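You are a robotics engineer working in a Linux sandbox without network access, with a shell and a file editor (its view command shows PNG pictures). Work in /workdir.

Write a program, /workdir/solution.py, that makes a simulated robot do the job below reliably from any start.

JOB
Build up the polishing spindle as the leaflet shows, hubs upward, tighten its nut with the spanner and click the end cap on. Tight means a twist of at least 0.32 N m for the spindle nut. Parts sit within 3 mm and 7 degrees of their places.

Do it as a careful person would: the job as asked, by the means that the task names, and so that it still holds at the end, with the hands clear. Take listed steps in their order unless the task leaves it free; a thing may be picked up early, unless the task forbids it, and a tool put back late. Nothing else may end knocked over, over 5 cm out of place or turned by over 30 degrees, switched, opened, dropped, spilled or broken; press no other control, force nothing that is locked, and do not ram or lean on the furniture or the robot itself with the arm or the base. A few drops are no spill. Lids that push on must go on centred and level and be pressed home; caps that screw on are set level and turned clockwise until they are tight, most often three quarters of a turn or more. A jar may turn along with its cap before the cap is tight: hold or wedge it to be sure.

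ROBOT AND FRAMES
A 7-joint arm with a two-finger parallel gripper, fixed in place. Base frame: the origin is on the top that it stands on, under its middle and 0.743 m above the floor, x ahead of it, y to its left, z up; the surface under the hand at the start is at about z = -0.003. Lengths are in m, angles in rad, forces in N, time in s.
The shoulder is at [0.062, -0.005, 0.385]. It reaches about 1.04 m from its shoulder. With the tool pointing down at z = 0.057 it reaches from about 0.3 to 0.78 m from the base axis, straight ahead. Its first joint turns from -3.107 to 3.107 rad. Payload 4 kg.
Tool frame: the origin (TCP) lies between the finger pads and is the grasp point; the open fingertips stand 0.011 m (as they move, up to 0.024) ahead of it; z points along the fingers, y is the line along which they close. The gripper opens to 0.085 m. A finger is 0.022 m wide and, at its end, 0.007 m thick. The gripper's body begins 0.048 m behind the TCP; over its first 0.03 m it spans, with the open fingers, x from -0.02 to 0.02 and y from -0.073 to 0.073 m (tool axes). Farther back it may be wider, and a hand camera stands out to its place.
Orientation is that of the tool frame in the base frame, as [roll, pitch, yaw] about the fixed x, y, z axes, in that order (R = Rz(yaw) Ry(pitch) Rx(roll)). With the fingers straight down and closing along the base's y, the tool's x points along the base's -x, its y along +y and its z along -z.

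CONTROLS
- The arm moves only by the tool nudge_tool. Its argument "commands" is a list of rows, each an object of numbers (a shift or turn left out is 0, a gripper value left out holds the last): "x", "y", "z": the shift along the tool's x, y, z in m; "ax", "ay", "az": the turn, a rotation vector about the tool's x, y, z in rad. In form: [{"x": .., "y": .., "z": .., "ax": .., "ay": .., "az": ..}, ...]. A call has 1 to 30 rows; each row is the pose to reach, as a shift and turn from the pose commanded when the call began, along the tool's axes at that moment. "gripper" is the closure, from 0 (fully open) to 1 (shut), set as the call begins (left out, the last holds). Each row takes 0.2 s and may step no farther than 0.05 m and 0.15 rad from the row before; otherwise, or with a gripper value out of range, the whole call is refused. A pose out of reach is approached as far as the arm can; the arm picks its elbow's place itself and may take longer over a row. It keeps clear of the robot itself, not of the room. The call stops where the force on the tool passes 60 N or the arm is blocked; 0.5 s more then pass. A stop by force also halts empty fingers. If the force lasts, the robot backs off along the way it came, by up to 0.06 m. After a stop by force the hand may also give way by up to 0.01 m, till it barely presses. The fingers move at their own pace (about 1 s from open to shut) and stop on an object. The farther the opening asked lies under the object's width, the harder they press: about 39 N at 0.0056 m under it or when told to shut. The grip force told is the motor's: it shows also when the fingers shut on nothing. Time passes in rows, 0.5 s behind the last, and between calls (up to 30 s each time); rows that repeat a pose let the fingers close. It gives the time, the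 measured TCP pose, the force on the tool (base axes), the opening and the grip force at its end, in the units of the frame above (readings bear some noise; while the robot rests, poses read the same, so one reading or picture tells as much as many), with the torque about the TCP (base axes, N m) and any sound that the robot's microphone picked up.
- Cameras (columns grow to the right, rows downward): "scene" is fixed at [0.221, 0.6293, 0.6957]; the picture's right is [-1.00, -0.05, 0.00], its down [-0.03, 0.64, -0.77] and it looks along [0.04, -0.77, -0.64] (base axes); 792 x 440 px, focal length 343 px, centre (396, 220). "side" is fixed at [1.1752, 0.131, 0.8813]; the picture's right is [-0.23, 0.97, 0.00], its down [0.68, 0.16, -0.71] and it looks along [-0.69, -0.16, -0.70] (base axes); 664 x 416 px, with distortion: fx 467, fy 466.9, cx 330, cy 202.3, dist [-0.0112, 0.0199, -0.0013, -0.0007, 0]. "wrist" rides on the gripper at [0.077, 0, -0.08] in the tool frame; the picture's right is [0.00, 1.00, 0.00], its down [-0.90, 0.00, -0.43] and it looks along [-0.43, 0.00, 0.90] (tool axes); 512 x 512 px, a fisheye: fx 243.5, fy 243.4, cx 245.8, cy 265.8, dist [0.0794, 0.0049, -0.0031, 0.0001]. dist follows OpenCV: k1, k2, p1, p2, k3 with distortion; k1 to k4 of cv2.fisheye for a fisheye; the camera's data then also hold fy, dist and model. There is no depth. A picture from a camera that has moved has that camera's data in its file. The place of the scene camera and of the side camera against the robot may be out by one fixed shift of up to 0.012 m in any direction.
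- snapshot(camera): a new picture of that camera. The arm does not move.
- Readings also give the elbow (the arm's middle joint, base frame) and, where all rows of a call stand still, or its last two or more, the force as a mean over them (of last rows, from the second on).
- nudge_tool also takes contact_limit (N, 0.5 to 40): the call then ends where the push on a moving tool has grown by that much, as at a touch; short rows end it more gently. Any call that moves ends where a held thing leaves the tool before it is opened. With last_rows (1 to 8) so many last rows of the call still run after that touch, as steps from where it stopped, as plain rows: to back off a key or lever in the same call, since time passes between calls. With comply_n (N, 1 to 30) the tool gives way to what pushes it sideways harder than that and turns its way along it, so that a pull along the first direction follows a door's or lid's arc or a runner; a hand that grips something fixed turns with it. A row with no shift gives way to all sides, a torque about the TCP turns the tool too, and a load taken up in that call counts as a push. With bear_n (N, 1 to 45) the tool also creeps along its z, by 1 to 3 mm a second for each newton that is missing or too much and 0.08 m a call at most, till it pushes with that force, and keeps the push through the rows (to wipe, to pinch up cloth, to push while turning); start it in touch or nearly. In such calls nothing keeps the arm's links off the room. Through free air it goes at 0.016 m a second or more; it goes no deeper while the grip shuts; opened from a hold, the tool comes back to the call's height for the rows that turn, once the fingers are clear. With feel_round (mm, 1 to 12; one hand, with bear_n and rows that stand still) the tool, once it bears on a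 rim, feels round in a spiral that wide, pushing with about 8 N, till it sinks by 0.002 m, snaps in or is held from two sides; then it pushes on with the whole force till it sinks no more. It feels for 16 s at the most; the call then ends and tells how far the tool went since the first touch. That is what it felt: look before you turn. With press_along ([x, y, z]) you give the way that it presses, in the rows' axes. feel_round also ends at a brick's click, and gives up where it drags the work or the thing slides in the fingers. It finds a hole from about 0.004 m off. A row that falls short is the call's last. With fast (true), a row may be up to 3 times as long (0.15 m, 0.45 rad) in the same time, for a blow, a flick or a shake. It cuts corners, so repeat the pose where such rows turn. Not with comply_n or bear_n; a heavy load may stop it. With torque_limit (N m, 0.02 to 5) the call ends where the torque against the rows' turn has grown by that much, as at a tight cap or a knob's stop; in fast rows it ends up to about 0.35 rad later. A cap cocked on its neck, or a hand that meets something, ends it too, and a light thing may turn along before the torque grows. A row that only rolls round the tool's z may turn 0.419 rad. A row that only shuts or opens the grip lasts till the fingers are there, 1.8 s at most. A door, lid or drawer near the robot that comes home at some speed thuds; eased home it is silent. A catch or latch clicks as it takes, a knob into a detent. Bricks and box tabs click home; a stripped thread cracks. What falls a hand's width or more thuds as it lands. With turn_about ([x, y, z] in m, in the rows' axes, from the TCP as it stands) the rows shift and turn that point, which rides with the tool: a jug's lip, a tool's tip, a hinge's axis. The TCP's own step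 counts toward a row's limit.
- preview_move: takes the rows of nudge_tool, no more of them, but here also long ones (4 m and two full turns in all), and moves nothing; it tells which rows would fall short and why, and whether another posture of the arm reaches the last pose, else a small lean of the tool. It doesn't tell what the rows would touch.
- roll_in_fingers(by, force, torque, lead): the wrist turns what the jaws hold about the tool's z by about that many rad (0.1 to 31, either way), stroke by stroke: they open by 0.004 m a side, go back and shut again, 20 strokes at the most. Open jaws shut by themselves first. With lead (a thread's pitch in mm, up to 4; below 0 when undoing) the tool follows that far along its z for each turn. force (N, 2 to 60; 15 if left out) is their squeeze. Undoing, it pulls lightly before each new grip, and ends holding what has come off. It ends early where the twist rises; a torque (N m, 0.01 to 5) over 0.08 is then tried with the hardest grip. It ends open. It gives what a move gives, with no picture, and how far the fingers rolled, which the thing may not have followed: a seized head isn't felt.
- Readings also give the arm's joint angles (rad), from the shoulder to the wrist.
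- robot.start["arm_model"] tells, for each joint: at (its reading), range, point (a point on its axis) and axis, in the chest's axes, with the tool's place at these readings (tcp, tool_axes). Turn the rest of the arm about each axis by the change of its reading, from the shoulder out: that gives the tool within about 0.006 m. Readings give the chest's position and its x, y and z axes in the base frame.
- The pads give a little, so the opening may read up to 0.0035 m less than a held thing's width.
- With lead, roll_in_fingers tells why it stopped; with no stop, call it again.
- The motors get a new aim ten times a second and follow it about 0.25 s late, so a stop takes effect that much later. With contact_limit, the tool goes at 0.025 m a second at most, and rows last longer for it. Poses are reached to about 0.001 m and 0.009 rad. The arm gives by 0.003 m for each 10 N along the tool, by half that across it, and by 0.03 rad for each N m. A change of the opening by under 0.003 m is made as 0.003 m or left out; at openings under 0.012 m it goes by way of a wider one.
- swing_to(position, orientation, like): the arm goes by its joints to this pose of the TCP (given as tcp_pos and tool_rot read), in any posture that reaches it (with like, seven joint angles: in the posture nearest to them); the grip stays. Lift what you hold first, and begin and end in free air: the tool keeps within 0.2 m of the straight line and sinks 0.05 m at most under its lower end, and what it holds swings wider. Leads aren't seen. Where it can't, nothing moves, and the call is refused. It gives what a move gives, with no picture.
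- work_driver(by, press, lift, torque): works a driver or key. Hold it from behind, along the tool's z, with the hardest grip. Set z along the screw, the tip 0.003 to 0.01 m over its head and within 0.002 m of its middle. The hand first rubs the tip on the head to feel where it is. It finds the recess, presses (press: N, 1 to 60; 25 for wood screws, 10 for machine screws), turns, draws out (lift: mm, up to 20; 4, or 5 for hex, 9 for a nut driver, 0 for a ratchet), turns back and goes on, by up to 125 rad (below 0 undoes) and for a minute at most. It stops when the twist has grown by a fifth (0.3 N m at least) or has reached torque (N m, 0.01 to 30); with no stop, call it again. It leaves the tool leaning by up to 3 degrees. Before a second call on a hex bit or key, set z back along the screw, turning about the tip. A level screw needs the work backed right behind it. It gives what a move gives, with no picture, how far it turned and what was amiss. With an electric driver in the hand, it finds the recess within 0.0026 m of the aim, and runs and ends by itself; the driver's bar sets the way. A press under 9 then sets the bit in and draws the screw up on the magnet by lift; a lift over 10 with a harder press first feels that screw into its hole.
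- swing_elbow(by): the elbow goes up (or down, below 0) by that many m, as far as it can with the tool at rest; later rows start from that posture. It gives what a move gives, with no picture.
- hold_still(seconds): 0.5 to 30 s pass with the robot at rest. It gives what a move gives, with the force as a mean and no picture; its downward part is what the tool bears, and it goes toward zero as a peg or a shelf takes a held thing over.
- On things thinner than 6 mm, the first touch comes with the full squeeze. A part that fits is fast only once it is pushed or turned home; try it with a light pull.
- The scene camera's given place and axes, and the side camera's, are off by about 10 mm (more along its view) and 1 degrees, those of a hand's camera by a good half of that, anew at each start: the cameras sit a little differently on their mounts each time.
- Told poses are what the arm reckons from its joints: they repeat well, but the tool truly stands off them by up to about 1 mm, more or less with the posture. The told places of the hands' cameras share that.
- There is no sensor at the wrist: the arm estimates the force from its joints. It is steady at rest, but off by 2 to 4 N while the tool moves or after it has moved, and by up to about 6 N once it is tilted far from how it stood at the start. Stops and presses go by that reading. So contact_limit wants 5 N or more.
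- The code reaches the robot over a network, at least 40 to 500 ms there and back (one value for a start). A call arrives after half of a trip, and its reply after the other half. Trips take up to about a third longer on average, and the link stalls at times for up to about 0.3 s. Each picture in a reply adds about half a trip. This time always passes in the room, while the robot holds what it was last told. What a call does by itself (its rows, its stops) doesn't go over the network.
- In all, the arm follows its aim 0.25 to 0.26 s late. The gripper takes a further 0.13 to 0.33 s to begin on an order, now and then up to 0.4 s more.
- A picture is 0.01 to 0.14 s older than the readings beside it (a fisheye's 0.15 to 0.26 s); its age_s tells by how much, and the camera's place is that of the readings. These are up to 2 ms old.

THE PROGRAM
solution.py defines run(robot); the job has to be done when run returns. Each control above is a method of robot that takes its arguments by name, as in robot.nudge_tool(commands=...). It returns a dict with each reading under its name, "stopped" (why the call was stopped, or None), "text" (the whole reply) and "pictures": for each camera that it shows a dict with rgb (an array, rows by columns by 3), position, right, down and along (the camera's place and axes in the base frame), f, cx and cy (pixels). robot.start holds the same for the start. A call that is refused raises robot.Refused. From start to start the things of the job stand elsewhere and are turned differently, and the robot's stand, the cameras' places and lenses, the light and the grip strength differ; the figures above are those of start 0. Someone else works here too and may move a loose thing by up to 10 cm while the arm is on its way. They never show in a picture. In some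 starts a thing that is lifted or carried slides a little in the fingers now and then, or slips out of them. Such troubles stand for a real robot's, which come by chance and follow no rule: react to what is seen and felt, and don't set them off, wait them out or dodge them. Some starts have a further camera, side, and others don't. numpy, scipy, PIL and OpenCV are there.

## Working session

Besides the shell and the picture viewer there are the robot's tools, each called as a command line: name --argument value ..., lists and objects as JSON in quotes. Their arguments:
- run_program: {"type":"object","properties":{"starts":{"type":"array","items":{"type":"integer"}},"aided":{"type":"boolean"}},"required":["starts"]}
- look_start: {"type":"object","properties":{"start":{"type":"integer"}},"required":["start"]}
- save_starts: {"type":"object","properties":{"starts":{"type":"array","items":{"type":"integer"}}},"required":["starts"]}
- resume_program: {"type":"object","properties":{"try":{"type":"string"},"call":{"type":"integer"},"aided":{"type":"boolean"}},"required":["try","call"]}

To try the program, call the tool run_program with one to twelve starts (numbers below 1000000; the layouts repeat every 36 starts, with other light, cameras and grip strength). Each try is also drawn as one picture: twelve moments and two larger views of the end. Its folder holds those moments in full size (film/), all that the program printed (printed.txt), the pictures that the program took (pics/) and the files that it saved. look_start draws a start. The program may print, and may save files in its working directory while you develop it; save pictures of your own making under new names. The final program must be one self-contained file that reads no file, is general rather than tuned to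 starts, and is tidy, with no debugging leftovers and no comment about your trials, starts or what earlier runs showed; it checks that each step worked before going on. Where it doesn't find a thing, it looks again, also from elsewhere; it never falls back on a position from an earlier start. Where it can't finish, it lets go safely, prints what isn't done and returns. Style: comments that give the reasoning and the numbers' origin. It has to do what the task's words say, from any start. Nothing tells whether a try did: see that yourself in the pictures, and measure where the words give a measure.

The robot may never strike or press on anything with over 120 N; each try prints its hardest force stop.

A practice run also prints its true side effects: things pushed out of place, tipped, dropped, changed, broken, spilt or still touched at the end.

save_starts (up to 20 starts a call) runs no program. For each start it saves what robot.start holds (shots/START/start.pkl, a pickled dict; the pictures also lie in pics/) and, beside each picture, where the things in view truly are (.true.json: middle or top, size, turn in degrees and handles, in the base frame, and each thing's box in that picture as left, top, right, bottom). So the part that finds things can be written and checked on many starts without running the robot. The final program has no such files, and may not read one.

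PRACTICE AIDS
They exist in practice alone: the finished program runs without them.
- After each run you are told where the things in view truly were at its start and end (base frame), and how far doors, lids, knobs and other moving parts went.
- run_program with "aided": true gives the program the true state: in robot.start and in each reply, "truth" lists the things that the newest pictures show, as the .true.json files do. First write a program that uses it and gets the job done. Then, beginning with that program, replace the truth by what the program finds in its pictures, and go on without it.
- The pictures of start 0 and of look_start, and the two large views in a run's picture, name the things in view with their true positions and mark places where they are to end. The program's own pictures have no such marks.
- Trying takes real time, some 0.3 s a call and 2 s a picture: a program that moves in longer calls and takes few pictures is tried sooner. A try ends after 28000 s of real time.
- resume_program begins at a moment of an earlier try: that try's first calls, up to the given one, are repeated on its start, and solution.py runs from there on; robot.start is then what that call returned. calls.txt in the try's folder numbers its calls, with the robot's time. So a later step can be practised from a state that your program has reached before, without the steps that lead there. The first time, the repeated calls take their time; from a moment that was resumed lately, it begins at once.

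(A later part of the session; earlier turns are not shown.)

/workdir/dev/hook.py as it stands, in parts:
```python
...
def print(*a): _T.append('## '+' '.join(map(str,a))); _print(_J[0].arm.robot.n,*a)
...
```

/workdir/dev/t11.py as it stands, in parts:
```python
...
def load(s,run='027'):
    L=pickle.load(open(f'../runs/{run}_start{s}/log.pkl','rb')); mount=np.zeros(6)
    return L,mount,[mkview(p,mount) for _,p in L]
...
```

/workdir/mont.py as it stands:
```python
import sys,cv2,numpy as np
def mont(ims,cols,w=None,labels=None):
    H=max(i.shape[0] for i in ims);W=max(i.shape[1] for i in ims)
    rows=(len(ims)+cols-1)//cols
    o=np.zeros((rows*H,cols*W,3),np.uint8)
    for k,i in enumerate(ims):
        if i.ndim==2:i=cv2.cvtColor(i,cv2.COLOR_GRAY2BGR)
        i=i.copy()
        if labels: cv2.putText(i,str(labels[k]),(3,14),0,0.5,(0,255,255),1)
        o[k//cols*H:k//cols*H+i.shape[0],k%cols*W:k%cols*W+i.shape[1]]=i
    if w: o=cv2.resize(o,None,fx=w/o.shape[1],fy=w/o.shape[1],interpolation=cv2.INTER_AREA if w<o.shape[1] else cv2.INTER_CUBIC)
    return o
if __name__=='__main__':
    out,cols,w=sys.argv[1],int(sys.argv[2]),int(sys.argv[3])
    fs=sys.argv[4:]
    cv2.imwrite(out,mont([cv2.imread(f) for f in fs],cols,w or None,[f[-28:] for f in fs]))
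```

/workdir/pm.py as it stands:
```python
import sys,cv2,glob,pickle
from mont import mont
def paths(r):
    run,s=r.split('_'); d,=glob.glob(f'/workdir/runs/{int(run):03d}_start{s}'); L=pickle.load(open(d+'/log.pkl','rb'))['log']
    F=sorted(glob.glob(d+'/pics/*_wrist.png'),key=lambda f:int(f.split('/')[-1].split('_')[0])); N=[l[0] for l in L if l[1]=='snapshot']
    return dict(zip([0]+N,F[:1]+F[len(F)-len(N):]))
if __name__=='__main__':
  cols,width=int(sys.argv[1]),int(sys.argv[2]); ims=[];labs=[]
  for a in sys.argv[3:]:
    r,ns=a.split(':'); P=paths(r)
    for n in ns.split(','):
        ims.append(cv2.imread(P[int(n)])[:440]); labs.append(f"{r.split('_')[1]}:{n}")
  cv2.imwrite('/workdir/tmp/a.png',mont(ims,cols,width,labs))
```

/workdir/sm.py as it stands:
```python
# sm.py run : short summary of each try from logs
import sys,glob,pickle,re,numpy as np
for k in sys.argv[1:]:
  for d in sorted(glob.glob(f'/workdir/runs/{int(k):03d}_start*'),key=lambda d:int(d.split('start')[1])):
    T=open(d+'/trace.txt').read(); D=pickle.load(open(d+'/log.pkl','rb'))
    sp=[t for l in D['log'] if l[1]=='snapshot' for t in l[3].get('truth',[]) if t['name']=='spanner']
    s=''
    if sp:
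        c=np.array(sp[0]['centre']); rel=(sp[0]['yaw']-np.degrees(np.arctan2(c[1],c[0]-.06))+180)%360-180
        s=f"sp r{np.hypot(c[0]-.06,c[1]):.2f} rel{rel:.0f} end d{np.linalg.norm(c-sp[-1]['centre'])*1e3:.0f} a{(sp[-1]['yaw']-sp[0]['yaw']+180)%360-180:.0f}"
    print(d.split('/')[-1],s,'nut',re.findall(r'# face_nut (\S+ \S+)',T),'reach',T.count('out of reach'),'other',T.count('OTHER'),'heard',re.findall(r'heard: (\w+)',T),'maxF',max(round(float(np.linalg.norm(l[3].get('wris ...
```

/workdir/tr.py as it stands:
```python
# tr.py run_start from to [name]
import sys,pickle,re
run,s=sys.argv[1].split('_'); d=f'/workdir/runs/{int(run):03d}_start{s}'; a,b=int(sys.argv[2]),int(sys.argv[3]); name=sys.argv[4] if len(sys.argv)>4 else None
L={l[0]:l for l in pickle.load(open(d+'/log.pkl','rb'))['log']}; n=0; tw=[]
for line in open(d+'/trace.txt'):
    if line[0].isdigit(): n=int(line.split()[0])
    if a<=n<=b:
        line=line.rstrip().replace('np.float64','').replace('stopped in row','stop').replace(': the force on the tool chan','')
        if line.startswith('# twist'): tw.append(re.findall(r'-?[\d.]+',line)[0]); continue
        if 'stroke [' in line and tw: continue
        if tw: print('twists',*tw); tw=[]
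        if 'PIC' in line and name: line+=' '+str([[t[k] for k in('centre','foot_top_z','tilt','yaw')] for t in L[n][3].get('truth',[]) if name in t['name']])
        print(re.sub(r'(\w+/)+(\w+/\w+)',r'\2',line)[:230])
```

run_program --starts '[12,13,15,16,18,19,20,21,22,23,24,25]' --aided true

```text
start 12: the program ran to its end; ended at 1089 s after 474 calls; force stops 0; side effects: none; picture: runs/035_start12/film.png
truly, at the start (base frame, m): shaft collar middle [0.66, -0.119, 0.005], turned 110.0 degrees; flange middle [0.595, -0.051, 0.004], turned 149.0 degrees; felt wheel middle [0.731, -0.286, 0.013], turned 165.0 degrees; flange middle [0.558, 0.052, 0.004], turned 84.0 degrees; spacer middle [0.631, -0.214, 0.008], turned -168.0 degrees; flange middle [0.706, -0.039, 0.004], turned 168.0 degrees; brush wheel middle [0.531, -0.15, 0.013], turned -160.0 degrees; flange middle [0.419, 0.272, 0.004], turned 159.0 degrees; spacer middle [0.201, 0.14, 0.008], turned 63.0 degrees; flange middle [0.286, -0.165, 0.004], turned -106.0 degrees; mop wheel middle [0.256, -0.011, 0.013], turned -85.0 degrees; flange middle [0.495, 0.139, 0.004], turned -4.0 degrees; thrust washer middle [0.358, 0.343, 0.003], turned -15.0 degrees; spindle nut middle [0.333, 0.109, 0.004], turned 169.0 degrees; end cap middle [0.364, 0.163, 0.009], turned 105.0 degrees
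truly, at the end (base frame, m): shaft collar middle [0.431, -0.004, 0.035], turned 97.0 degrees; flange middle [0.43, -0.003, 0.083], turned 130.0 degrees; felt wheel middle [0.431, -0.004, 0.064], turned 146.0 degrees; flange middle [0.431, -0.004, 0.109], turned 73.0 degrees; spacer middle [0.431, -0.004, 0.096], turned -175.0 degrees; flange middle [0.431, -0.004, 0.046], turned 130.0 degrees; brush wheel middle [0.431, -0.004, 0.128], turned -151.0 degrees; flange middle [0.431, -0.004, 0.173], turned 129.0 degrees; spacer middle [0.431, -0.003, 0.16], turned 53.0 degrees; flange middle [0.431, -0.004, 0.21], turned -74.0 degrees; mop wheel middle [0.431, -0.004, 0.192], turned -57.0 degrees; flange middle [0.431, -0.004, 0.146], turned -34.0 degrees; thrust washer middle [0.431, -0.004, 0.219], turned -38.0 degrees; spindle nut middle [0.431, -0.004, 0.228], turned -19.0 degrees; end cap middle [0.431, -0.004, 0.247], turned 74.0 degrees
469 The spindle is built up.

start 13: the program ran to its end; ended at 1164 s after 510 calls; force stops 0; side effects: none; picture: runs/035_start13/film.png
truly, at the start (base frame, m): shaft collar middle [0.804, -0.26, -0.001], turned -139.0 degrees; flange middle [0.516, -0.013, -0.003], turned 93.0 degrees; felt wheel middle [0.848, -0.435, 0.007], turned -116.0 degrees; flange middle [0.619, -0.129, -0.003], turned -113.0 degrees; spacer middle [0.62, -0.25, 0.002], turned -169.0 degrees; flange middle [0.587, -0.321, -0.003], turned -15.0 degrees; brush wheel middle [0.634, -0.434, 0.007], turned -145.0 degrees; flange middle [0.501, 0.117, -0.003], turned -66.0 degrees; spacer middle [0.428, -0.261, 0.002], turned 45.0 degrees; flange middle [0.763, -0.187, -0.003], turned -8.0 degrees; mop wheel middle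 [0.295, -0.116, 0.007], turned -37.0 degrees; flange middle [0.414, 0.025, -0.003], turned -133.0 degrees; thrust washer middle [0.449, 0.163, -0.003], turned -175.0 degrees; spindle nut middle [0.402, -0.142, -0.003], turned -176.0 degrees; end cap middle [0.445, 0.074, 0.002], turned 123.0 degrees
truly, at the end (base frame, m): shaft collar middle [0.529, -0.165, 0.029], turned 92.0 degrees; flange middle [0.529, -0.165, 0.14], turned 83.0 degrees; felt wheel middle [0.529, -0.165, 0.058], turned -35.0 degrees; flange middle [0.529, -0.164, 0.103], turned -112.0 degrees; spacer middle [0.529, -0.165, 0.089], turned -168.0 degrees; flange middle [0.529, -0.165, 0.076], turned -12.0 degrees; brush wheel middle [0.528, -0.165, 0.121], turned -154.0 degrees; flange middle [0.529, -0.165, 0.167], turned -76.0 degrees; spacer middle [0.529, -0.164, 0.153], turned 88.0 degrees; flange middle [0.529, -0.165, 0.039], turned -39.0 degrees; mop wheel middle [0.529, -0.165, 0.185], turned 3.0 degrees; flange middle [0.529, -0.165, 0.204], turned -87.0 degrees; thrust washer middle [0.529, -0.165, 0.212], turned -175.0 degrees; spindle nut middle [0.529, -0.165, 0.221], turned -129.0 degrees; end cap middle [0.529, -0.165, 0.241], turned -137.0 degrees
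102 Trying to put on the felt wheel (step 4): it slipped out of the fingers.
246 Trying to put on the spacer (step 10): it slipped out of the fingers.
360 Trying to run the nut down: it slipped out of the fingers.
489 The spindle is built up.

start 15: the program ran to its end; ended at 1021 s after 498 calls; force stops 0; side effects: none; picture: runs/035_start15/film.png
truly, at the start (base frame, m): shaft collar middle [0.589, 0.484, -0.003], turned -34.0 degrees; flange middle [0.719, 0.525, -0.004], turned 78.0 degrees; felt wheel middle [0.712, 0.377, 0.005], turned -14.0 degrees; flange middle [0.175, 0.395, -0.004], turned 54.0 degrees; spacer middle [0.803, 0.28, 0.0], turned -86.0 degrees; flange middle [0.488, 0.469, -0.004], turned 91.0 degrees; brush wheel middle [0.587, 0.187, 0.005], turned 87.0 degrees; flange middle [0.333, 0.258, -0.004], turned -135.0 degrees; spacer middle [0.258, 0.224, 0.0], turned 169.0 degrees; flange middle [0.531, 0.376, -0.004], turned -48.0 degrees; mop wheel middle [0.462, 0.216, 0.005], turned -10.0 degrees; flange middle [0.611, 0.408, -0.004], turned -99.0 degrees; thrust washer middle [0.243, 0.336, -0.005], turned 88.0 degrees; spindle nut middle [0.41, 0.431, -0.004], turned -108.0 degrees; end cap middle [0.243, 0.483, 0.001], turned -58.0 degrees
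truly, at the end (base frame, m): shaft collar middle [0.403, 0.344, 0.027], turned 40.0 degrees; flange middle [0.403, 0.344, 0.038], turned 159.0 degrees; felt wheel middle [0.403, 0.343, 0.056], turned 35.0 degrees; flange middle [0.403, 0.344, 0.165], turned 50.0 degrees; spacer middle [0.403, 0.343, 0.088], turned -85.0 degrees; flange middle [0.403, 0.343, 0.102], turned 75.0 degrees; brush wheel middle [0.403, 0.343, 0.12], turned 106.0 degrees; flange middle [0.403, 0.344, 0.202], turned -151.0 degrees; spacer middle [0.403, 0.344, 0.152], turned -151.0 degrees; flange middle [0.403, 0.343, 0.139], turned -14.0 degrees; mop wheel middle [0.403, 0.344, 0.184], turned -20.0 degrees; flange middle [0.403, 0.344, 0.075], turned -73.0 degrees; thrust washer middle [0.403, 0.343, 0.211], turned 98.0 degrees; spindle nut middle [0.403, 0.344, 0.22], turned -50.0 degrees; end cap middle [0.403, 0.344, 0.239], turned -103.0 degrees; leaflet middle [0.638, -0.024, 0.124], turned 164.0 degrees
436 Trying to set the cap on the tip: the fingers did not get hold of the end cap.
468 The spindle is built up.

start 16: the program ran to its end; ended at 954 s after 443 calls; force stops 0; side effects: none; picture: runs/035_start16/film.png
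truly, at the start (base frame, m): shaft collar middle [0.679, -0.102, 0.0], turned 19.0 degrees; flange middle [0.822, -0.387, -0.002], turned 11.0 degrees; felt wheel middle [0.754, -0.313, 0.008], turned 132.0 degrees; flange middle [0.409, 0.157, -0.002], turned -59.0 degrees; spacer middle [0.651, -0.024, 0.003], turned -73.0 degrees; flange middle [0.571, -0.203, -0.002], turned 41.0 degrees; brush wheel middle [0.612, -0.36, 0.008], turned -7.0 degrees; flange middle [0.424, -0.125, -0.002], turned -123.0 degrees; spacer middle [0.336, 0.254, 0.003], turned 5.0 degrees; flange middle [0.796, -0.107, -0.002], turned 36.0 degrees; mop wheel middle [0.352, 0.018, 0.008], turned 126.0 degrees; flange middle [0.454, 0.073, -0.002], turned 142.0 degrees; thrust washer middle [0.596, 0.034, -0.002], turned -154.0 degrees; spindle nut middle [0.571, 0.077, -0.001], turned 33.0 degrees; end cap middle [0.317, -0.216, 0.003], turned 144.0 degrees
truly, at the end (base frame, m): shaft collar middle [0.512, -0.068, 0.03], turned 2.0 degrees; flange middle [0.513, -0.068, 0.04], turned -58.0 degrees; felt wheel middle [0.513, -0.067, 0.059], turned 115.0 degrees; flange middle [0.512, -0.067, 0.205], turned -90.0 degrees; spacer middle [0.513, -0.068, 0.091], turned -102.0 degrees; flange middle [0.512, -0.068, 0.104], turned 65.0 degrees; brush wheel middle [0.513, -0.067, 0.123], turned -7.0 degrees; flange middle [0.513, -0.068, 0.168], turned -101.0 degrees; spacer middle [0.513, -0.068, 0.154], turned 6.0 degrees; flange middle [0.513, -0.068, 0.077], turned 6.0 degrees; mop wheel middle [0.513, -0.067, 0.186], turned 77.0 degrees; flange middle [0.513, -0.068, 0.141], turned 132.0 degrees; thrust washer middle [0.512, -0.068, 0.213], turned -173.0 degrees; spindle nut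 middle [0.513, -0.068, 0.223], turned 40.0 degrees; end cap middle [0.513, -0.068, 0.242], turned -135.0 degrees
57 Trying to put on the shaft collar (step 2): it slipped out of the fingers.
443 The spindle is built up.

start 18: the program ran to its end; ended at 997 s after 485 calls; force stops 0; side effects: none; picture: runs/035_start18/film.png
truly, at the start (base frame, m): shaft collar middle [0.737, 0.209, 0.002], turned 45.0 degrees; flange middle [0.655, 0.172, 0.001], turned -175.0 degrees; felt wheel middle [0.957, 0.271, 0.01], turned -154.0 degrees; flange middle [0.511, 0.339, 0.001], turned -120.0 degrees; spacer middle [0.769, 0.149, 0.005], turned 102.0 degrees; flange middle [0.732, 0.337, 0.001], turned 51.0 degrees; brush wheel middle [0.526, 0.09, 0.01], turned 145.0 degrees; flange middle [0.384, 0.382, 0.001], turned -22.0 degrees; spacer middle [0.38, 0.28, 0.005], turned -8.0 degrees; flange middle [0.695, 0.092, 0.001], turned -26.0 degrees; mop wheel middle [0.361, 0.171, 0.01], turned -26.0 degrees; flange middle [0.612, 0.343, 0.001], turned -71.0 degrees; thrust washer middle [0.301, 0.299, 0.0], turned -21.0 degrees; spindle nut middle [0.214, 0.287, 0.001], turned -15.0 degrees; end cap middle [0.442, 0.355, 0.006], turned -4.0 degrees
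truly, at the end (base frame, m): shaft collar middle [0.536, 0.239, 0.032], turned 32.0 degrees; flange middle [0.536, 0.239, 0.143], turned -145.0 degrees; felt wheel middle [0.537, 0.239, 0.061], turned -81.0 degrees; flange middle [0.536, 0.239, 0.17], turned -137.0 degrees; spacer middle [0.536, 0.239, 0.157], turned 61.0 degrees; flange middle [0.536, 0.239, 0.043], turned 21.0 degrees; brush wheel middle [0.536, 0.239, 0.125], turned 158.0 degrees; flange middle [0.536, 0.239, 0.207], turned -41.0 degrees; spacer middle [0.536, 0.239, 0.093], turned -18.0 degrees; flange middle [0.536, 0.239, 0.106], turned -20.0 degrees; mop wheel middle [0.536, 0.239, 0.189], turned 24.0 degrees; flange middle [0.536, 0.239, 0.08], turned -95.0 degrees; thrust washer middle [0.536, 0.239, 0.216], turned 3.0 degrees; spindle nut middle [0.536, 0.239, 0.225], turned -40.0 degrees; end cap middle [0.536, 0.239, 0.244], turned -68.0 degrees; leaflet middle [0.733, -0.147, 0.129], turned 169.0 degrees
95 Trying to put on the felt wheel (step 4): it slipped out of the fingers.
443 Trying to set the cap on the tip: the fingers did not get hold of the end cap.
475 The spindle is built up.

start 19: the program ran to its end; ended at 1041 s after 438 calls; force stops 0; side effects: none; picture: runs/035_start19/film.png
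truly, at the start (base frame, m): shaft collar middle [0.959, 0.142, 0.003], turned -132.0 degrees; flange middle [0.63, 0.133, 0.002], turned 171.0 degrees; felt wheel middle [0.915, -0.023, 0.011], turned -175.0 degrees; flange middle [0.336, -0.177, 0.002], turned -52.0 degrees; spacer middle [0.595, -0.208, 0.006], turned 35.0 degrees; flange middle [0.79, 0.143, 0.002], turned 135.0 degrees; brush wheel middle [0.744, -0.131, 0.011], turned 100.0 degrees; flange middle [0.29, -0.084, 0.002], turned -76.0 degrees; spacer middle [0.412, 0.058, 0.006], turned -147.0 degrees; flange middle [0.517, 0.078, 0.002], turned 3.0 degrees; mop wheel middle [0.461, -0.258, 0.011], turned -164.0 degrees; flange middle [0.673, -0.029, 0.002], turned -89.0 degrees; thrust washer middle [0.438, -0.048, 0.001], turned 94.0 degrees; spindle nut middle [0.297, 0.026, 0.002], turned -99.0 degrees; end cap middle [0.553, -0.143, 0.007], turned 9.0 degrees
truly, at the end (base frame, m): shaft collar middle [0.54, -0.049, 0.033], turned 143.0 degrees; flange middle [0.54, -0.049, 0.108], turned 141.0 degrees; felt wheel middle [0.54, -0.048, 0.062], turned 145.0 degrees; flange middle [0.54, -0.049, 0.171], turned -1.0 degrees; spacer middle [0.54, -0.048, 0.094], turned 55.0 degrees; flange middle [0.54, -0.049, 0.044], turned 95.0 degrees; brush wheel middle [0.54, -0.048, 0.126], turned 79.0 degrees; flange middle [0.54, -0.048, 0.208], turned -14.0 degrees; spacer middle [0.54, -0.048, 0.158], turned -147.0 degrees; flange middle [0.54, -0.048, 0.145], turned -8.0 degrees; mop wheel middle [0.54, -0.048, 0.19], turned -143.0 degrees; flange middle [0.54, -0.049, 0.081], turned -126.0 degrees; thrust washer middle [0.54, -0.048, 0.217], turned 105.0 degrees; spindle nut middle [0.54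, -0.048, 0.226], turned 53.0 degrees; end cap middle [0.553, -0.143, 0.007], turned 9.0 degrees
236 Trying to put on the flange (step 11): it slipped out of the fingers.
292 Trying to put on the flange (step 13): it slipped out of the fingers.
394 Trying to tighten the nut and put the spanner back: there is no clear way for the arm.
399 Trying to tighten the nut and put the spanner back: there is no clear way for the arm.
404 Trying to tighten the nut and put the spanner back: there is no clear way for the arm.
411 Trying to tighten the nut and put the spanner back: there is no clear way for the arm.
416 Trying to tighten the nut and put the spanner back: there is no clear way for the arm.
421 Trying to tighten the nut and put the spanner back: there is no clear way for the arm.
425 Not done: tighten the nut and put the spanner back; set the cap on the tip; click the cap home.

start 20: the program ran to its end; ended at 1151 s after 615 calls; force stops 0; side effects: none; picture: runs/035_start20/film.png
truly, at the start (base frame, m): shaft collar middle [0.672, -0.026, 0.006], turned 47.0 degrees; flange middle [0.663, 0.076, 0.004], turned 48.0 degrees; felt wheel middle [0.737, -0.151, 0.014], turned -42.0 degrees; flange middle [0.395, -0.109, 0.004], turned 140.0 degrees; spacer middle [0.485, 0.165, 0.009], turned -83.0 degrees; flange middle [0.514, -0.065, 0.004], turned -164.0 degrees; brush wheel middle [0.553, -0.192, 0.014], turned -46.0 degrees; flange middle [0.588, 0.135, 0.004], turned -149.0 degrees; spacer middle [0.384, 0.382, 0.009], turned -20.0 degrees; flange middle [0.624, -0.1, 0.004], turned -29.0 degrees; mop wheel middle [0.25, 0.083, 0.014], turned 74.0 degrees; flange middle [0.336, -0.031, 0.004], turned -138.0 degrees; thrust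 washer middle [0.421, 0.141, 0.004], turned -124.0 degrees; spindle nut middle [0.237, 0.254, 0.004], turned 33.0 degrees; end cap middle [0.363, 0.144, 0.009], turned 46.0 degrees
truly, at the end (base frame, m): shaft collar middle [0.446, 0.026, 0.036], turned -105.0 degrees; flange middle [0.446, 0.026, 0.046], turned 19.0 degrees; felt wheel middle [0.447, 0.027, 0.065], turned -61.0 degrees; flange middle [0.447, 0.027, 0.174], turned 109.0 degrees; spacer middle [0.447, 0.026, 0.096], turned -102.0 degrees; flange middle [0.447, 0.026, 0.147], turned -154.0 degrees; brush wheel middle [0.447, 0.027, 0.128], turned -28.0 degrees; flange middle [0.447, 0.026, 0.11], turned -176.0 degrees; spacer middle [0.447, 0.027, 0.16], turned -51.0 degrees; flange middle [0.446, 0.026, 0.083], turned -38.0 degrees; mop wheel middle [0.446, 0.026, 0.192], turned 84.0 degrees; flange middle [0.447, 0.026, 0.211], turned -147.0 degrees; thrust washer middle [0.447, 0.026, 0.219], turned -117.0 degrees; spindle nut middle [0.447, 0.027, 0.228], turned -10.0 degrees; end cap middle [0.447, 0.027, 0.248], turned 157.0 degrees
585 The spindle is built up.

start 21: the program ran to its end; ended at 962 s after 437 calls; force stops 0; side effects: none; picture: runs/035_start21/film.png
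truly, at the start (base frame, m): shaft collar middle [0.754, 0.215, -0.004], turned 143.0 degrees; flange middle [0.586, 0.44, -0.005], turned -92.0 degrees; felt wheel middle [0.877, 0.346, 0.004], turned -80.0 degrees; flange middle [0.34, 0.291, -0.005], turned 29.0 degrees; spacer middle [0.613, 0.099, -0.001], turned -98.0 degrees; flange middle [0.634, 0.222, -0.005], turned 96.0 degrees; brush wheel middle [0.483, 0.131, 0.004], turned 34.0 degrees; flange middle [0.237, 0.242, -0.005], turned 164.0 degrees; spacer middle [0.442, 0.367, -0.001], turned -140.0 degrees; flange middle [0.675, 0.411, -0.005], turned -118.0 degrees; mop wheel middle [0.328, 0.093, 0.004], turned -3.0 degrees; flange middle [0.504, 0.41, -0.005], turned 86.0 degrees; thrust washer middle [0.309, 0.422, -0.006], turned -39.0 degrees; spindle nut middle [0.408, 0.409, -0.005], turned 120.0 degrees; end cap middle [0.252, 0.41, 0.0], turned 106.0 degrees
truly, at the end (base frame, m): shaft collar middle [0.498, 0.285, 0.026], turned 125.0 degrees; flange middle [0.498, 0.284, 0.074], turned -71.0 degrees; felt wheel middle [0.497, 0.284, 0.055], turned -20.0 degrees; flange middle [0.498, 0.284, 0.164], turned 44.0 degrees; spacer middle [0.498, 0.284, 0.087], turned -79.0 degrees; flange middle [0.497, 0.285, 0.101], turned 136.0 degrees; brush wheel middle [0.498, 0.285, 0.119], turned 45.0 degrees; flange middle [0.498, 0.284, 0.201], turned -156.0 degrees; spacer middle [0.498, 0.285, 0.151], turned -150.0 degrees; flange middle [0.498, 0.284, 0.037], turned -139.0 degrees; mop wheel middle [0.498, 0.285, 0.183], turned 57.0 degrees; flange middle [0.498, 0.284, 0.138], turned 66.0 degrees; thrust washer middle [0.498, 0.285, 0.21], turned -48.0 degrees; spindle nut middle [0.498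, 0.284, 0.219], turned 80.0 degrees; end cap middle [0.498, 0.284, 0.238], turned 36.0 degrees
433 The spindle is built up.

start 22: the program ran to its end; ended at 644 s after 746 calls; force stops 0; side effects: none; picture: runs/035_start22/film.png
truly, at the start (base frame, m): shaft collar middle [0.52, 0.434, -0.001], turned 14.0 degrees; flange middle [0.337, 0.519, -0.002], turned 23.0 degrees; felt wheel middle [0.686, 0.294, 0.007], turned 48.0 degrees; flange middle [0.417, 0.531, -0.002], turned -5.0 degrees; spacer middle [0.422, 0.352, 0.002], turned -104.0 degrees; flange middle [0.615, 0.493, -0.002], turned 172.0 degrees; brush wheel middle [0.463, 0.225, 0.007], turned 44.0 degrees; flange middle [0.18, 0.234, -0.002], turned 44.0 degrees; spacer middle [0.191, 0.399, 0.002], turned 127.0 degrees; flange middle [0.434, 0.455, -0.002], turned 13.0 degrees; mop wheel middle [0.062, 0.326, 0.007], turned 86.0 degrees; flange middle [0.217, 0.323, -0.002], turned 161.0 degrees; thrust washer middle [0.263, 0.476, -0.003], turned -175.0 degrees; spindle nut middle [0.273, 0.24, -0.002], turned -57.0 degrees; end cap middle [0.132, 0.47, 0.003], turned -2.0 degrees
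truly, at the end (base frame, m): shaft collar middle [0.295, 0.36, 0.029], turned 66.0 degrees; flange middle [0.295, 0.36, 0.14], turned -10.0 degrees; felt wheel middle [0.295, 0.36, 0.058], turned 38.0 degrees; flange middle [0.295, 0.36, 0.077], turned -39.0 degrees; spacer middle [0.295, 0.36, 0.154], turned -85.0 degrees; flange middle [0.295, 0.36, 0.04], turned -129.0 degrees; brush wheel middle [0.295, 0.36, 0.122], turned 73.0 degrees; flange middle [0.18, 0.234, -0.002], turned 44.0 degrees; spacer middle [0.295, 0.36, 0.09], turned 89.0 degrees; flange middle [0.295, 0.36, 0.103], turned -8.0 degrees; mop wheel middle [0.062, 0.326, 0.007], turned 86.0 degrees; flange middle [0.217, 0.323, -0.002], turned 161.0 degrees; thrust washer middle [0.263, 0.476, -0.003], turned -175.0 degrees; spindle nut middle [0.273, 0.24, -0.002], turned -57.0 degrees; end cap middle [0.132, 0.47, 0.003], turned -2.0 degrees
137 Trying to put on the spacer (step 6): the fingers did not get hold of the spacer.
264 Trying to put on the flange (step 11): the arm did not get there (None).
280 Trying to put on the flange (step 11): the arm did not get there (None).
296 Trying to put on the flange (step 11): the arm did not get there (None).
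312 Trying to put on the flange (step 11): the arm did not get there (None).
328 Trying to put on the flange (step 11): the arm did not get there (None).
344 Trying to put on the flange (step 11): the arm did not get there (None).
360 Trying to put on the flange (step 11): the arm did not get there (None).
376 Trying to put on the flange (step 11): the arm did not get there (None).
381 Not done: put on the flange (step 11); put on the mop wheel (step 12); put on the flange (step 13); put on the thrust washer (step 14); run the nut down; tighten the nut and put the spanner back; set the cap on the tip; click the cap home.

start 23: the program ran to its end; ended at 1089 s after 508 calls; force stops 0; side effects: none; picture: runs/035_start23/film.png
truly, at the start (base frame, m): shaft collar middle [0.879, -0.187, 0.004], turned 173.0 degrees; flange middle [0.395, -0.017, 0.002], turned -39.0 degrees; felt wheel middle [0.755, -0.304, 0.012], turned 112.0 degrees; flange middle [0.463, 0.17, 0.002], turned -142.0 degrees; spacer middle [0.66, -0.091, 0.007], turned -83.0 degrees; flange middle [0.662, -0.389, 0.002], turned 129.0 degrees; brush wheel middle [0.532, -0.262, 0.012], turned 78.0 degrees; flange middle [0.595, 0.019, 0.002], turned 70.0 degrees; spacer middle [0.278, 0.014, 0.007], turned 61.0 degrees; flange middle [0.677, -0.186, 0.002], turned -139.0 degrees; mop wheel middle [0.306, -0.129, 0.012], turned 18.0 degrees; flange middle [0.319, 0.15, 0.002], turned 107.0 degrees; thrust washer middle [0.451, 0.034, 0.002], turned 146.0 degrees; spindle nut middle [0.458, -0.184, 0.003], turned 116.0 degrees; end cap middle [0.342, 0.228, 0.007], turned -35.0 degrees
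truly, at the end (base frame, m): shaft collar middle [0.498, -0.079, 0.034], turned 79.0 degrees; flange middle [0.498, -0.079, 0.172], turned -32.0 degrees; felt wheel middle [0.498, -0.079, 0.063], turned 92.0 degrees; flange middle [0.498, -0.079, 0.145], turned -163.0 degrees; spacer middle [0.498, -0.079, 0.095], turned -103.0 degrees; flange middle [0.498, -0.079, 0.044], turned 127.0 degrees; brush wheel middle [0.498, -0.079, 0.127], turned 77.0 degrees; flange middle [0.498, -0.079, 0.108], turned -3.0 degrees; spacer middle [0.498, -0.079, 0.159], turned 80.0 degrees; flange middle [0.498, -0.079, 0.081], turned -145.0 degrees; mop wheel middle [0.498, -0.079, 0.19], turned 28.0 degrees; flange middle [0.498, -0.079, 0.209], turned 55.0 degrees; thrust washer middle [0.498, -0.079, 0.217], turned 144.0 degrees; spindle nut middle [0.498, -0.079, 0.227], turned 170.0 degrees; end cap middle [0.498, -0.079, 0.246], turned -85.0 degrees; leaflet middle [0.464, -0.492, 0.13], turned 130.0 degrees
158 Trying to put on the flange (step 7): it slipped out of the fingers.
226 Trying to put on the spacer (step 10): the spacer is not where it was seen.
297 Trying to put on the flange (step 13): it slipped out of the fingers.
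383 Trying to tighten the nut and put the spanner back: there is no room to lift the spanner.
405 Trying to tighten the nut and put the spanner back: there is no clear way for the arm.
502 The spindle is built up.

start 24: the program ran to its end; ended at 1011 s after 482 calls; force stops 0; side effects: none; picture: runs/035_start24/film.png
truly, at the start (base frame, m): shaft collar middle [0.733, -0.37, -0.001], turned -151.0 degrees; flange middle [0.846, -0.187, -0.002], turned 26.0 degrees; felt wheel middle [0.725, -0.241, 0.007], turned 138.0 degrees; flange middle [0.441, 0.197, -0.002], turned 177.0 degrees; spacer middle [0.363, -0.087, 0.002], turned 173.0 degrees; flange middle [0.598, -0.124, -0.002], turned -86.0 degrees; brush wheel middle [0.572, -0.282, 0.007], turned -164.0 degrees; flange middle [0.673, 0.02, -0.002], turned 173.0 degrees; spacer middle [0.338, -0.015, 0.002], turned 155.0 degrees; flange middle [0.596, 0.076, -0.002], turned -65.0 degrees; mop wheel middle [0.44, -0.151, 0.007], turned 123.0 degrees; flange middle [0.266, 0.173, -0.002], turned -52.0 degrees; thrust washer middle [0.483, 0.107, -0.003], turned 169.0 degrees; spindle nut middle [0.551, 0.027, -0.002], turned 66.0 degrees; end cap middle [0.257, 0.067, 0.003], turned -12.0 degrees
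truly, at the end (base frame, m): shaft collar middle [0.456, -0.014, 0.029], turned 179.0 degrees; flange middle [0.456, -0.014, 0.04], turned -15.0 degrees; felt wheel middle [0.456, -0.014, 0.058], turned 128.0 degrees; flange middle [0.456, -0.014, 0.168], turned 148.0 degrees; spacer middle [0.456, -0.014, 0.09], turned 162.0 degrees; flange middle [0.456, -0.014, 0.104], turned -94.0 degrees; brush wheel middle [0.456, -0.014, 0.122], turned -164.0 degrees; flange middle [0.456, -0.014, 0.077], turned 142.0 degrees; spacer middle [0.456, -0.014, 0.154], turned 165.0 degrees; flange middle [0.456, -0.014, 0.141], turned -106.0 degrees; mop wheel middle [0.456, -0.014, 0.186], turned 133.0 degrees; flange middle [0.456, -0.014, 0.205], turned -32.0 degrees; thrust washer middle [0.456, -0.014, 0.213], turned 140.0 degrees; spindle nut middle [0.456, -0.014, 0.222], turned 91.0 degrees; end cap middle [0.456, -0.014, 0.242], turned -41.0 degrees; leaflet middle [0.407, -0.433, 0.126], turned 143.0 degrees
266 Trying to put on the mop wheel (step 12): the mop wheel is not where it was seen.
469 The spindle is built up.

start 25: the program ran to its end; ended at 1043 s after 455 calls; force stops 0; side effects: none; picture: runs/035_start25/film.png
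truly, at the start (base frame, m): shaft collar middle [0.65, -0.154, 0.005], turned 37.0 degrees; flange middle [0.584, -0.301, 0.003], turned 174.0 degrees; felt wheel middle [0.773, -0.357, 0.013], turned -35.0 degrees; flange middle [0.418, 0.072, 0.003], turned 134.0 degrees; spacer middle [0.48, 0.117, 0.008], turned 62.0 degrees; flange middle [0.693, -0.058, 0.003], turned 57.0 degrees; brush wheel middle [0.465, -0.155, 0.013], turned 1.0 degrees; flange middle [0.637, 0.059, 0.003], turned 168.0 degrees; spacer middle [0.579, -0.006, 0.008], turned -51.0 degrees; flange middle [0.8, -0.157, 0.003], turned -158.0 degrees; mop wheel middle [0.287, -0.004, 0.013], turned -8.0 degrees; flange middle [0.373, 0.376, 0.003], turned 135.0 degrees; thrust washer middle [0.395, 0.262, 0.003], turned 89.0 degrees; spindle nut middle [0.474, 0.172, 0.003], turned -140.0 degrees; end cap middle [0.411, 0.192, 0.008], turned -38.0 degrees; leaflet middle [0.326, -0.38, 0.131], turned 135.0 degrees
truly, at the end (base frame, m): shaft collar middle [0.471, -0.016, 0.035], turned 74.0 degrees; flange middle [0.471, -0.016, 0.109], turned -175.0 degrees; felt wheel middle [0.471, -0.016, 0.064], turned -114.0 degrees; flange middle [0.471, -0.017, 0.21], turned 113.0 degrees; spacer middle [0.471, -0.016, 0.159], turned 41.0 degrees; flange middle [0.471, -0.016, 0.082], turned 30.0 degrees; brush wheel middle [0.471, -0.016, 0.127], turned 1.0 degrees; flange middle [0.472, -0.016, 0.146], turned 174.0 degrees; spacer middle [0.471, -0.016, 0.095], turned -51.0 degrees; flange middle [0.471, -0.016, 0.045], turned -107.0 degrees; mop wheel middle [0.471, -0.016, 0.191], turned -17.0 degrees; flange middle [0.472, -0.016, 0.173], turned 60.0 degrees; thrust washer middle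 [0.471, -0.016, 0.218], turned 69.0 degrees; spindle nut middle [0.471, -0.016, 0.227], turned -139.0 degrees; end cap middle [0.471, -0.016, 0.247], turned -67.0 degrees; leaflet middle [0.326, -0.38, 0.131], turned 135.0 degrees
451 The spindle is built up.
```

```bash
cd /workdir; python sm.py 35
```

```text
035_start12 sp r0.29 rel171 end d1 a0 nut ['4.6 6.0', '3.4 3.0'] reach 0 other 0 heard ['snap'] maxF 19
035_start13 sp r0.20 rel-150 end d359 a150 nut ['11.3 14.0'] reach 0 other 0 heard ['snap'] maxF 17
035_start15 sp r0.27 rel176 end d476 a168 nut ['33.2 33.0'] reach 0 other 0 heard ['snap'] maxF 15
035_start16 sp r0.20 rel155 end d483 a33 nut ['0.4 3.0'] reach 0 other 0 heard ['snap'] maxF 28
035_start18 sp r0.35 rel178 end d1 a1 nut ['42.4 43.0'] reach 0 other 0 heard ['snap'] maxF 19
035_start19 sp r0.15 rel-45 end d0 a0 nut [] reach 0 other 0 heard [] maxF 8
035_start20 sp r0.32 rel164 end d2 a0 nut ['32.7 33.0', '28.4 28.0', '45.4 49.0', '6.8 7.0'] reach 0 other 0 heard ['snap'] maxF 23
035_start21 sp r0.29 rel-141 end d1 a1 nut ['36.1 42.0'] reach 0 other 0 heard ['snap'] maxF 24
035_start22 sp r0.48 rel-179 end d0 a0 nut [] reach 0 other 0 heard [] maxF 4
035_start23 sp r0.20 rel170 end d10 a0 nut ['9.8 13.0'] reach 0 other 0 heard ['thud', 'snap'] maxF 23
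035_start24 sp r0.29 rel180 end d0 a0 nut ['52.5 52.0'] reach 0 other 0 heard ['snap'] maxF 20
035_start25 sp r0.33 rel158 end d515 a-159 nut ['0.2 3.0'] reach 0 other 0 heard ['snap'] maxF 30
```

```bash
cd /workdir; python - <<'E'
import pickle,numpy as np
for s in (13,15,16,25,19,23):
    D=pickle.load(open(f'runs/035_start{s}/log.pkl','rb')); seen=[]
    for l in D['log']:
        for t in (l[3].get('truth',[]) if l[1]=='snapshot' else []):
            if t['name']=='spanner' and (not seen or seen[-1][1]!=t['centre']): seen.append((l[0],t['centre'],t['yaw']))
    print(s,seen)
E
python tr.py 35_19 385 399; python tr.py 35_22 125 137 spacer;  python tr.py 35_22 240 252; python tr.py 35_15 425 437 cap;  python tr.py 35_18 434 443 cap
```

```text
13 [(9, [0.264, 0.013, 0.007], -146.0), (411, [0.388, -0.217, 0.283], 15.0), (414, [0.392, -0.215, 0.235], 15.0), (444, [0.379, -0.189, 0.281], 4.0)]
15 [(18, [0.017, 0.265, 0.006], -85.0), (376, [0.404, 0.194, 0.281], 85.0), (379, [0.403, 0.199, 0.234], 85.0), (412, [0.398, 0.194, 0.282], 83.0)]
16 [(9, [0.202, 0.141, 0.008], -160.0), (369, [0.486, 0.08, 0.284], -86.0), (372, [0.488, 0.076, 0.237], -85.0), (402, [0.591, 0.061, 0.283], -127.0)]
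25 [(43, [0.247, 0.267, 0.013], -147.0), (378, [0.525, -0.156, 0.289], 105.0), (381, [0.522, -0.153, 0.241], 106.0), (410, [0.392, -0.144, 0.288], 54.0)]
19 [(18, [0.172, -0.103, 0.012], -88.0)]
23 [(18, [0.173, 0.171, 0.012], -133.0), (395, [0.178, 0.178, 0.012], -132.0), (416, [0.18, 0.178, 0.012], -133.0), (430, [0.525, -0.226, 0.289], 95.0), (433, [0.523, -0.224, 0.241], 95.0), (462, [0.443, -0.22, 0.288], 63.0), (474, [0.18, 0.178, 0.012], -133.0)]
385 960 run_nut_down/jaws [539.7 -48.8 247.0] F[0 -0 2] o40.1
386 962 back_off/shift [538.5 -49.0 306.6] F[1 1 -0] o40.1
388 PIC height_on_spindle/picture
# top_of_stack ('spindle nut', (-0.001554557774756521))
# persist ('run the nut down', True, 388)
389 966 look/jaws [538.5 -49.0 306.5] F[1 1 -0] o85.3
390 971 swing/swing_toward [615.3 217.0 217.8] F[4 -0 3] o85.3
391 976 swing/swing_toward [223.1 38.7 149.1] F[2 -2 -1] o85.3
393 PIC look/picture
# find_spanner Spanner(middle=array([ 0.1709, -0.1024,  0.0122]), way=(1.5882496193148399), score=(0.29128104238723074))
394 980 take/jaws [222.9 38.6 148.9] F[1 -2 1] o36.0
## Trying to tighten the nut and put the spanner back: there is no clear way for the arm.
395 982 look/jaws [222.9 38.6 148.8] F[1 -2 1] o85.3
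396 984 swing/swing_toward [250.2 26.1 148.2] F[-0 -0 -0] o85.3
398 PIC look/picture
# find_spanner Spanner(middle=array([ 0.1707, -0.1024,  0.0122]), way=(1.583886296184854), score=(0.33683297576076304))
399 988 take/jaws [249.9 26.2 148.2] F[-0 -0 -0] o35.7
## Trying to tighten the nut and put the spanner back: there is no clear way for the arm.
125 289 swing/swing_toward [532.6 527.5 78.0] F[-0 2 2] o34.3
126 292 swing/swing_toward [448.3 329.1 64.6] F[0 1 1] o34.3
128 PIC pick/picture [[[0.422, 0.352, 0.002], [-0.007, 0.011], 0, -104.0], [[0.191, 0.399, 0.002], [-0.007, 0.011], 0, 127.0]]
129 295 take/pick [436.3 340.1 30.6] F[2 -0 2] o34.3
130 296 take/pick [430.5 344.8 28.4] F[2 2 1] o34.3
131 298 take/pick [430.4 345.2 15.7] F[0 -1 2] o34.3 stop 8g
132 299 take/pick [430.2 344.3 16.6] F[1 -0 1] o34.3
133 300 pick/jaws [430.2 344.4 16.6] F[1 0 1] o13.7
134 302 pick/jaws [430.2 344.4 16.6] F[1 -0 1] o34.3
135 303 take/pick [449.0 328.5 64.8] F[0 1 0] o34.3
137 PIC pick/picture [[[0.483, 0.298, 0.002], [-0.007, 0.011], 0, -106.0], [[0.191, 0.399, 0.002], [-0.007, 0.011], 0, 127.0]]
## Trying to put on the spacer (step 6): the fingers did not get hold of the spacer.
240 468 swing/swing_toward [285.9 367.4 284.6] F[2 -3 -1] o23.5
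241 468 lower_onto_spindle/carry [286.2 367.1 284.3] F[2 -3 -1] o23.5
243 PIC carry/picture
# carry spacer off[-13.5 0.0 22.8] err[0.3 -0.5 -1.3] tilt 0
244 471 lower_onto_spindle/lead [286.4 367.0 270.0] F[2 -2 -1] o23.5
245 476 lower_onto_spindle/lead [286.5 367.8 167.6] F[0 -1 1] o23.5 stop 11
# lower_onto_spindle spacer [0.3 0.1 -1.1] sp[295.2 360.1 -7.0]
246 477 let_go/jaws [286.5 367.8 167.5] F[1 -1 0] o35.5
247 479 back_off/shift [248.1 400.0 199.6] F[2 -0 0] o35.5
# persist ('put on the spacer (step 10)', True, 247)
248 481 pick/jaws [248.1 400.2 199.7] F[2 -0 0] o62.4
249 482 swing/swing_toward [55.6 432.0 131.9] F[2 -1 -1] o62.4
250 484 swing/swing_toward [125.6 400.6 87.3] F[1 1 1] o62.4
251 486 swing/swing_toward [156.2 367.9 71.4] F[0 0 0] o62.4
252 487 swing/swing_toward [166.7 354.0 66.9] F[2 -1 1] o62.4
425 963 swing/swing_toward [240.9 482.9 75.0] F[0 -1 1] o32.7
427 PIC pick/picture [[[0.243, 0.483, 0.001], [-0.009, 0.01], 0, -58.0]]
428 967 take/pick [243.5 483.4 34.0] F[0 -1 -0] o32.7
429 968 take/pick [243.5 483.1 27.6] F[0 0 1] o32.7
430 970 take/pick [243.2 482.9 14.6] F[1 1 1] o32.7 stop 9g
431 971 take/pick [242.7 483.3 15.6] F[0 1 0] o32.7
432 972 pick/jaws [242.5 483.4 15.6] F[0 1 0] o11.8
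433 974 pick/jaws [242.5 483.4 15.6] F[0 1 0] o32.7
434 975 take/pick [243.0 482.3 75.4] F[-0 -0 -1] o32.7
436 PIC pick/picture [[[0.281, 0.417, 0.001], [-0.009, 0.01], 0, -53.0]]
## Trying to set the cap on the tip: the fingers did not get hold of the end cap.
437 978 pick/jaws [243.0 482.6 75.1] F[-0 0 -0] o32.7
434 PIC pick/picture [[[0.442, 0.355, 0.006], [-0.004, 0.015], 0, -4.0]]
435 943 take/pick [441.9 354.6 37.0] F[1 -1 -1] o32.9
436 944 take/pick [441.6 354.1 32.1] F[1 -1 -0] o32.9
437 946 take/pick [442.1 354.6 19.4] F[1 -1 1] o32.9 stop 8g
438 947 take/pick [442.0 354.6 20.4] F[2 -1 -0] o32.9
439 948 pick/jaws [442.0 354.5 20.3] F[2 -1 -0] o11.5
440 950 pick/jaws [442.1 354.3 21.3] F[1 -1 -0] o32.9
441 951 take/pick [442.4 354.4 80.6] F[1 -2 -0] o32.9
443 PIC pick/picture [[[0.385, 0.294, 0.006], [-0.004, 0.015], 0, -8.0]]
## Trying to set the cap on the tip: the fingers did not get hold of the end cap.
```

```bash
cd /workdir; python tr.py 35_22 253 266; python - <<'E'
import pickle,numpy as np
D=pickle.load(open(f'runs/035_start22/log.pkl','rb')); L={l[0]:l for l in D['log']}
print(L[258][3]['text'][:900]); print(L[252][4])
E
grep -n -i "refus" runs/035_start22/calls.txt | head -5; python tr.py 35_23 372 428 spanner| grep -v swing; python pm.py 3 1536 35_19:393,398,410 35_23:376,379
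```

```text
253 488 swing/swing_toward [173.1 343.2 65.1] F[1 -1 1] o62.4
254 489 swing/swing_toward [178.2 333.6 63.5] F[1 0 1] o62.4
255 491 swing/swing_toward [179.9 329.9 62.7] F[0 0 1] o62.4
256 492 swing/swing_toward [181.7 326.2 62.7] F[0 -0 0] o62.4
257 493 swing/swing_toward [183.0 323.4 62.6] F[1 1 1] o62.4
258 494 swing/swing_toward [183.0 323.7 62.6] F[1 1 2] o62.4
259 495 swing/swing_toward [184.2 323.3 62.6] F[1 1 1] o62.4
260 496 swing/swing_toward [184.1 323.4 62.7] F[1 1 1] o62.4
261 498 swing/swing_toward [184.1 323.4 62.7] F[1 1 1] o62.4
262 499 swing/swing_toward [184.1 323.4 62.7] F[1 1 1] o62.4
263 500 swing/swing_toward [184.1 323.4 62.7] F[1 1 1] o62.4
264 501 swing/swing_toward [184.1 323.4 62.7] F[1 1 1] o62.4
## Trying to put on the flange (step 11): the arm did not get there (None).
265 502 pick/jaws [184.1 323.4 62.7] F[1 1 1] o62.4
266 503 swing/swing_toward [184.1 323.4 62.7] F[1 1 1] o62.4
t: 493.9
tcp_pos: [0.183, 0.3237, 0.0626]
tool_rot: [-3.138, -0.922, 0.003]
wrist_force: [1.0, 1.1, 1.6]
ft_torque: [-0.28, 0.53, 0.12]
opening: 0.0624
grip_force: 0.0
joint angles: [1.913, 1.136, -0.026, 2.124, -1.826, -0.909, -0.155]
elbow: [-0.063, 0.361, 0.562]
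chest position: [0.0001, 0.0002, 0.3848]
chest axes: [[1.0, 0.0, 0.0], [0.0, 1.0, 0.0], [0.0, 0.0, 1.0]]
{'position': [0.1665627709219062, 0.35389733080807956, 0.06724995424714214], 'like': [1.908745854327488, 1.1325943539173606, -0.06505951788179776, 2.0237089801742743, -1.8942172601769658, -0.9891204499265108, -0.0686207341330085], 'orientation': [-3.1018872325857467, -0.9373728532698615, -0.02864341849964247]}
374 PIC look/picture [[[0.173, 0.171, 0.012], [0.006, 0.019], 2, -133.0]]
# find_spanner Spanner(middle=array([0.1715, 0.1721, 0.0123]), way=(0.8072147790473774), score=(0.5302787178136845))
375 867 take/jaws [128.3 131.5 413.0] F[1 -0 0] o36.3
380 PIC take/picture [[[0.173, 0.171, 0.012], [0.006, 0.019], 2, -133.0]]
381 880 tighten/take [177.4 178.4 49.3] F[1 -0 1] o36.3
382 882 tighten/take [178.3 179.2 31.0] F[0 -1 1] o36.3
383 883 take/jaws [178.2 179.3 31.0] F[1 -0 1] o17.9
## Trying to tighten the nut and put the spanner back: there is no room to lift the spanner.
385 889 recover/put_back [253.0 145.9 50.0] F[1 -2 -1] o17.9
386 893 recover/put_back [183.7 185.5 50.6] F[1 -2 -1] o17.9
387 895 recover/put_back [183.9 185.9 31.0] F[1 -1 3] o17.9
388 896 put_back/jaws [183.9 185.9 29.9] F[1 -1 2] o35.5
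389 897 put_back/shift [183.9 185.6 50.4] F[1 0 0] o35.5
390 898 put_back/shift [197.0 199.7 85.3] F[0 -1 -1] o35.5
391 900 look/jaws [197.0 199.8 85.3] F[0 -1 -1] o85.0
395 PIC look/picture [[[0.178, 0.178, 0.012], [0.006, 0.019], 2, -132.0]]
# find_spanner Spanner(middle=array([0.177 , 0.1791, 0.0123]), way=(0.815941425307349), score=(0.5360558587851715))
396 913 take/jaws [180.2 113.4 412.7] F[1 -0 1] o35.5
399 PIC take/picture [[[0.178, 0.178, 0.012], [0.006, 0.019], 2, -132.0]]
400 920 tighten/take [176.2 179.3 47.3] F[1 -0 1] o35.5
401 922 tighten/take [176.5 179.4 29.6] F[-1 0 1] o35.5
402 924 take/jaws [176.4 179.4 29.5] F[-1 0 1] o18.3
403 925 tighten/take [176.6 179.2 49.4] F[0 -1 -2] o18.3
404 927 tighten/take [245.9 220.0 49.4] F[0 -1 -1] o18.3
405 930 tighten/take [245.1 219.3 190.2] F[0 -1 -3] o18.3
## Trying to tighten the nut and put the spanner back: there is no clear way for the arm.
407 934 recover/put_back [247.3 219.0 50.0] F[0 -3 -1] o18.3
408 938 recover/put_back [178.1 178.8 50.3] F[1 -1 -1] o18.3
409 940 recover/put_back [178.1 178.1 29.9] F[-1 -1 -1] o18.3
410 941 put_back/jaws [178.6 178.6 29.9] F[-1 -1 1] o35.5
411 942 put_back/shift [178.5 178.8 50.2] F[0 -1 -2] o35.5
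412 943 put_back/shift [196.7 198.0 80.9] F[0 -2 -1] o35.5
413 945 look/jaws [196.6 197.8 80.7] F[0 -2 -1] o85.0
416 PIC look/picture [[[0.18, 0.178, 0.012], [0.006, 0.019], 2, -133.0]]
# find_spanner Spanner(middle=array([0.1793, 0.1788, 0.0123]), way=(0.7984881327874057), score=(0.4129552750293967))
417 951 take/jaws [208.6 218.8 202.1] F[0 -0 -2] o35.5
420 PIC take/picture [[[0.18, 0.178, 0.012], [0.006, 0.019], 2, -133.0]]
421 956 tighten/take [176.8 176.0 48.8] F[-0 -0 1] o35.5
422 958 tighten/take [177.4 176.6 30.3] F[0 -1 0] o35.5
423 959 take/jaws [177.4 176.6 30.4] F[1 -1 0] o18.3
424 960 tighten/take [176.7 176.5 51.0] F[-0 -1 -3] o18.3
425 962 tighten/take [246.5 216.3 50.9] F[-0 -2 -2] o18.3
426 966 tighten/take [246.2 217.3 191.5] F[-0 -0 -2] o18.3Traceback (most recent call last):
  File "/workdir/pm.py", line 12, in <module>
    ims.append(cv2.imread(P[int(n)])[:440]); labs.append(f"{r.split('_')[1]}:{n}")
                          ~^^^^^^^^
KeyError: 376
```

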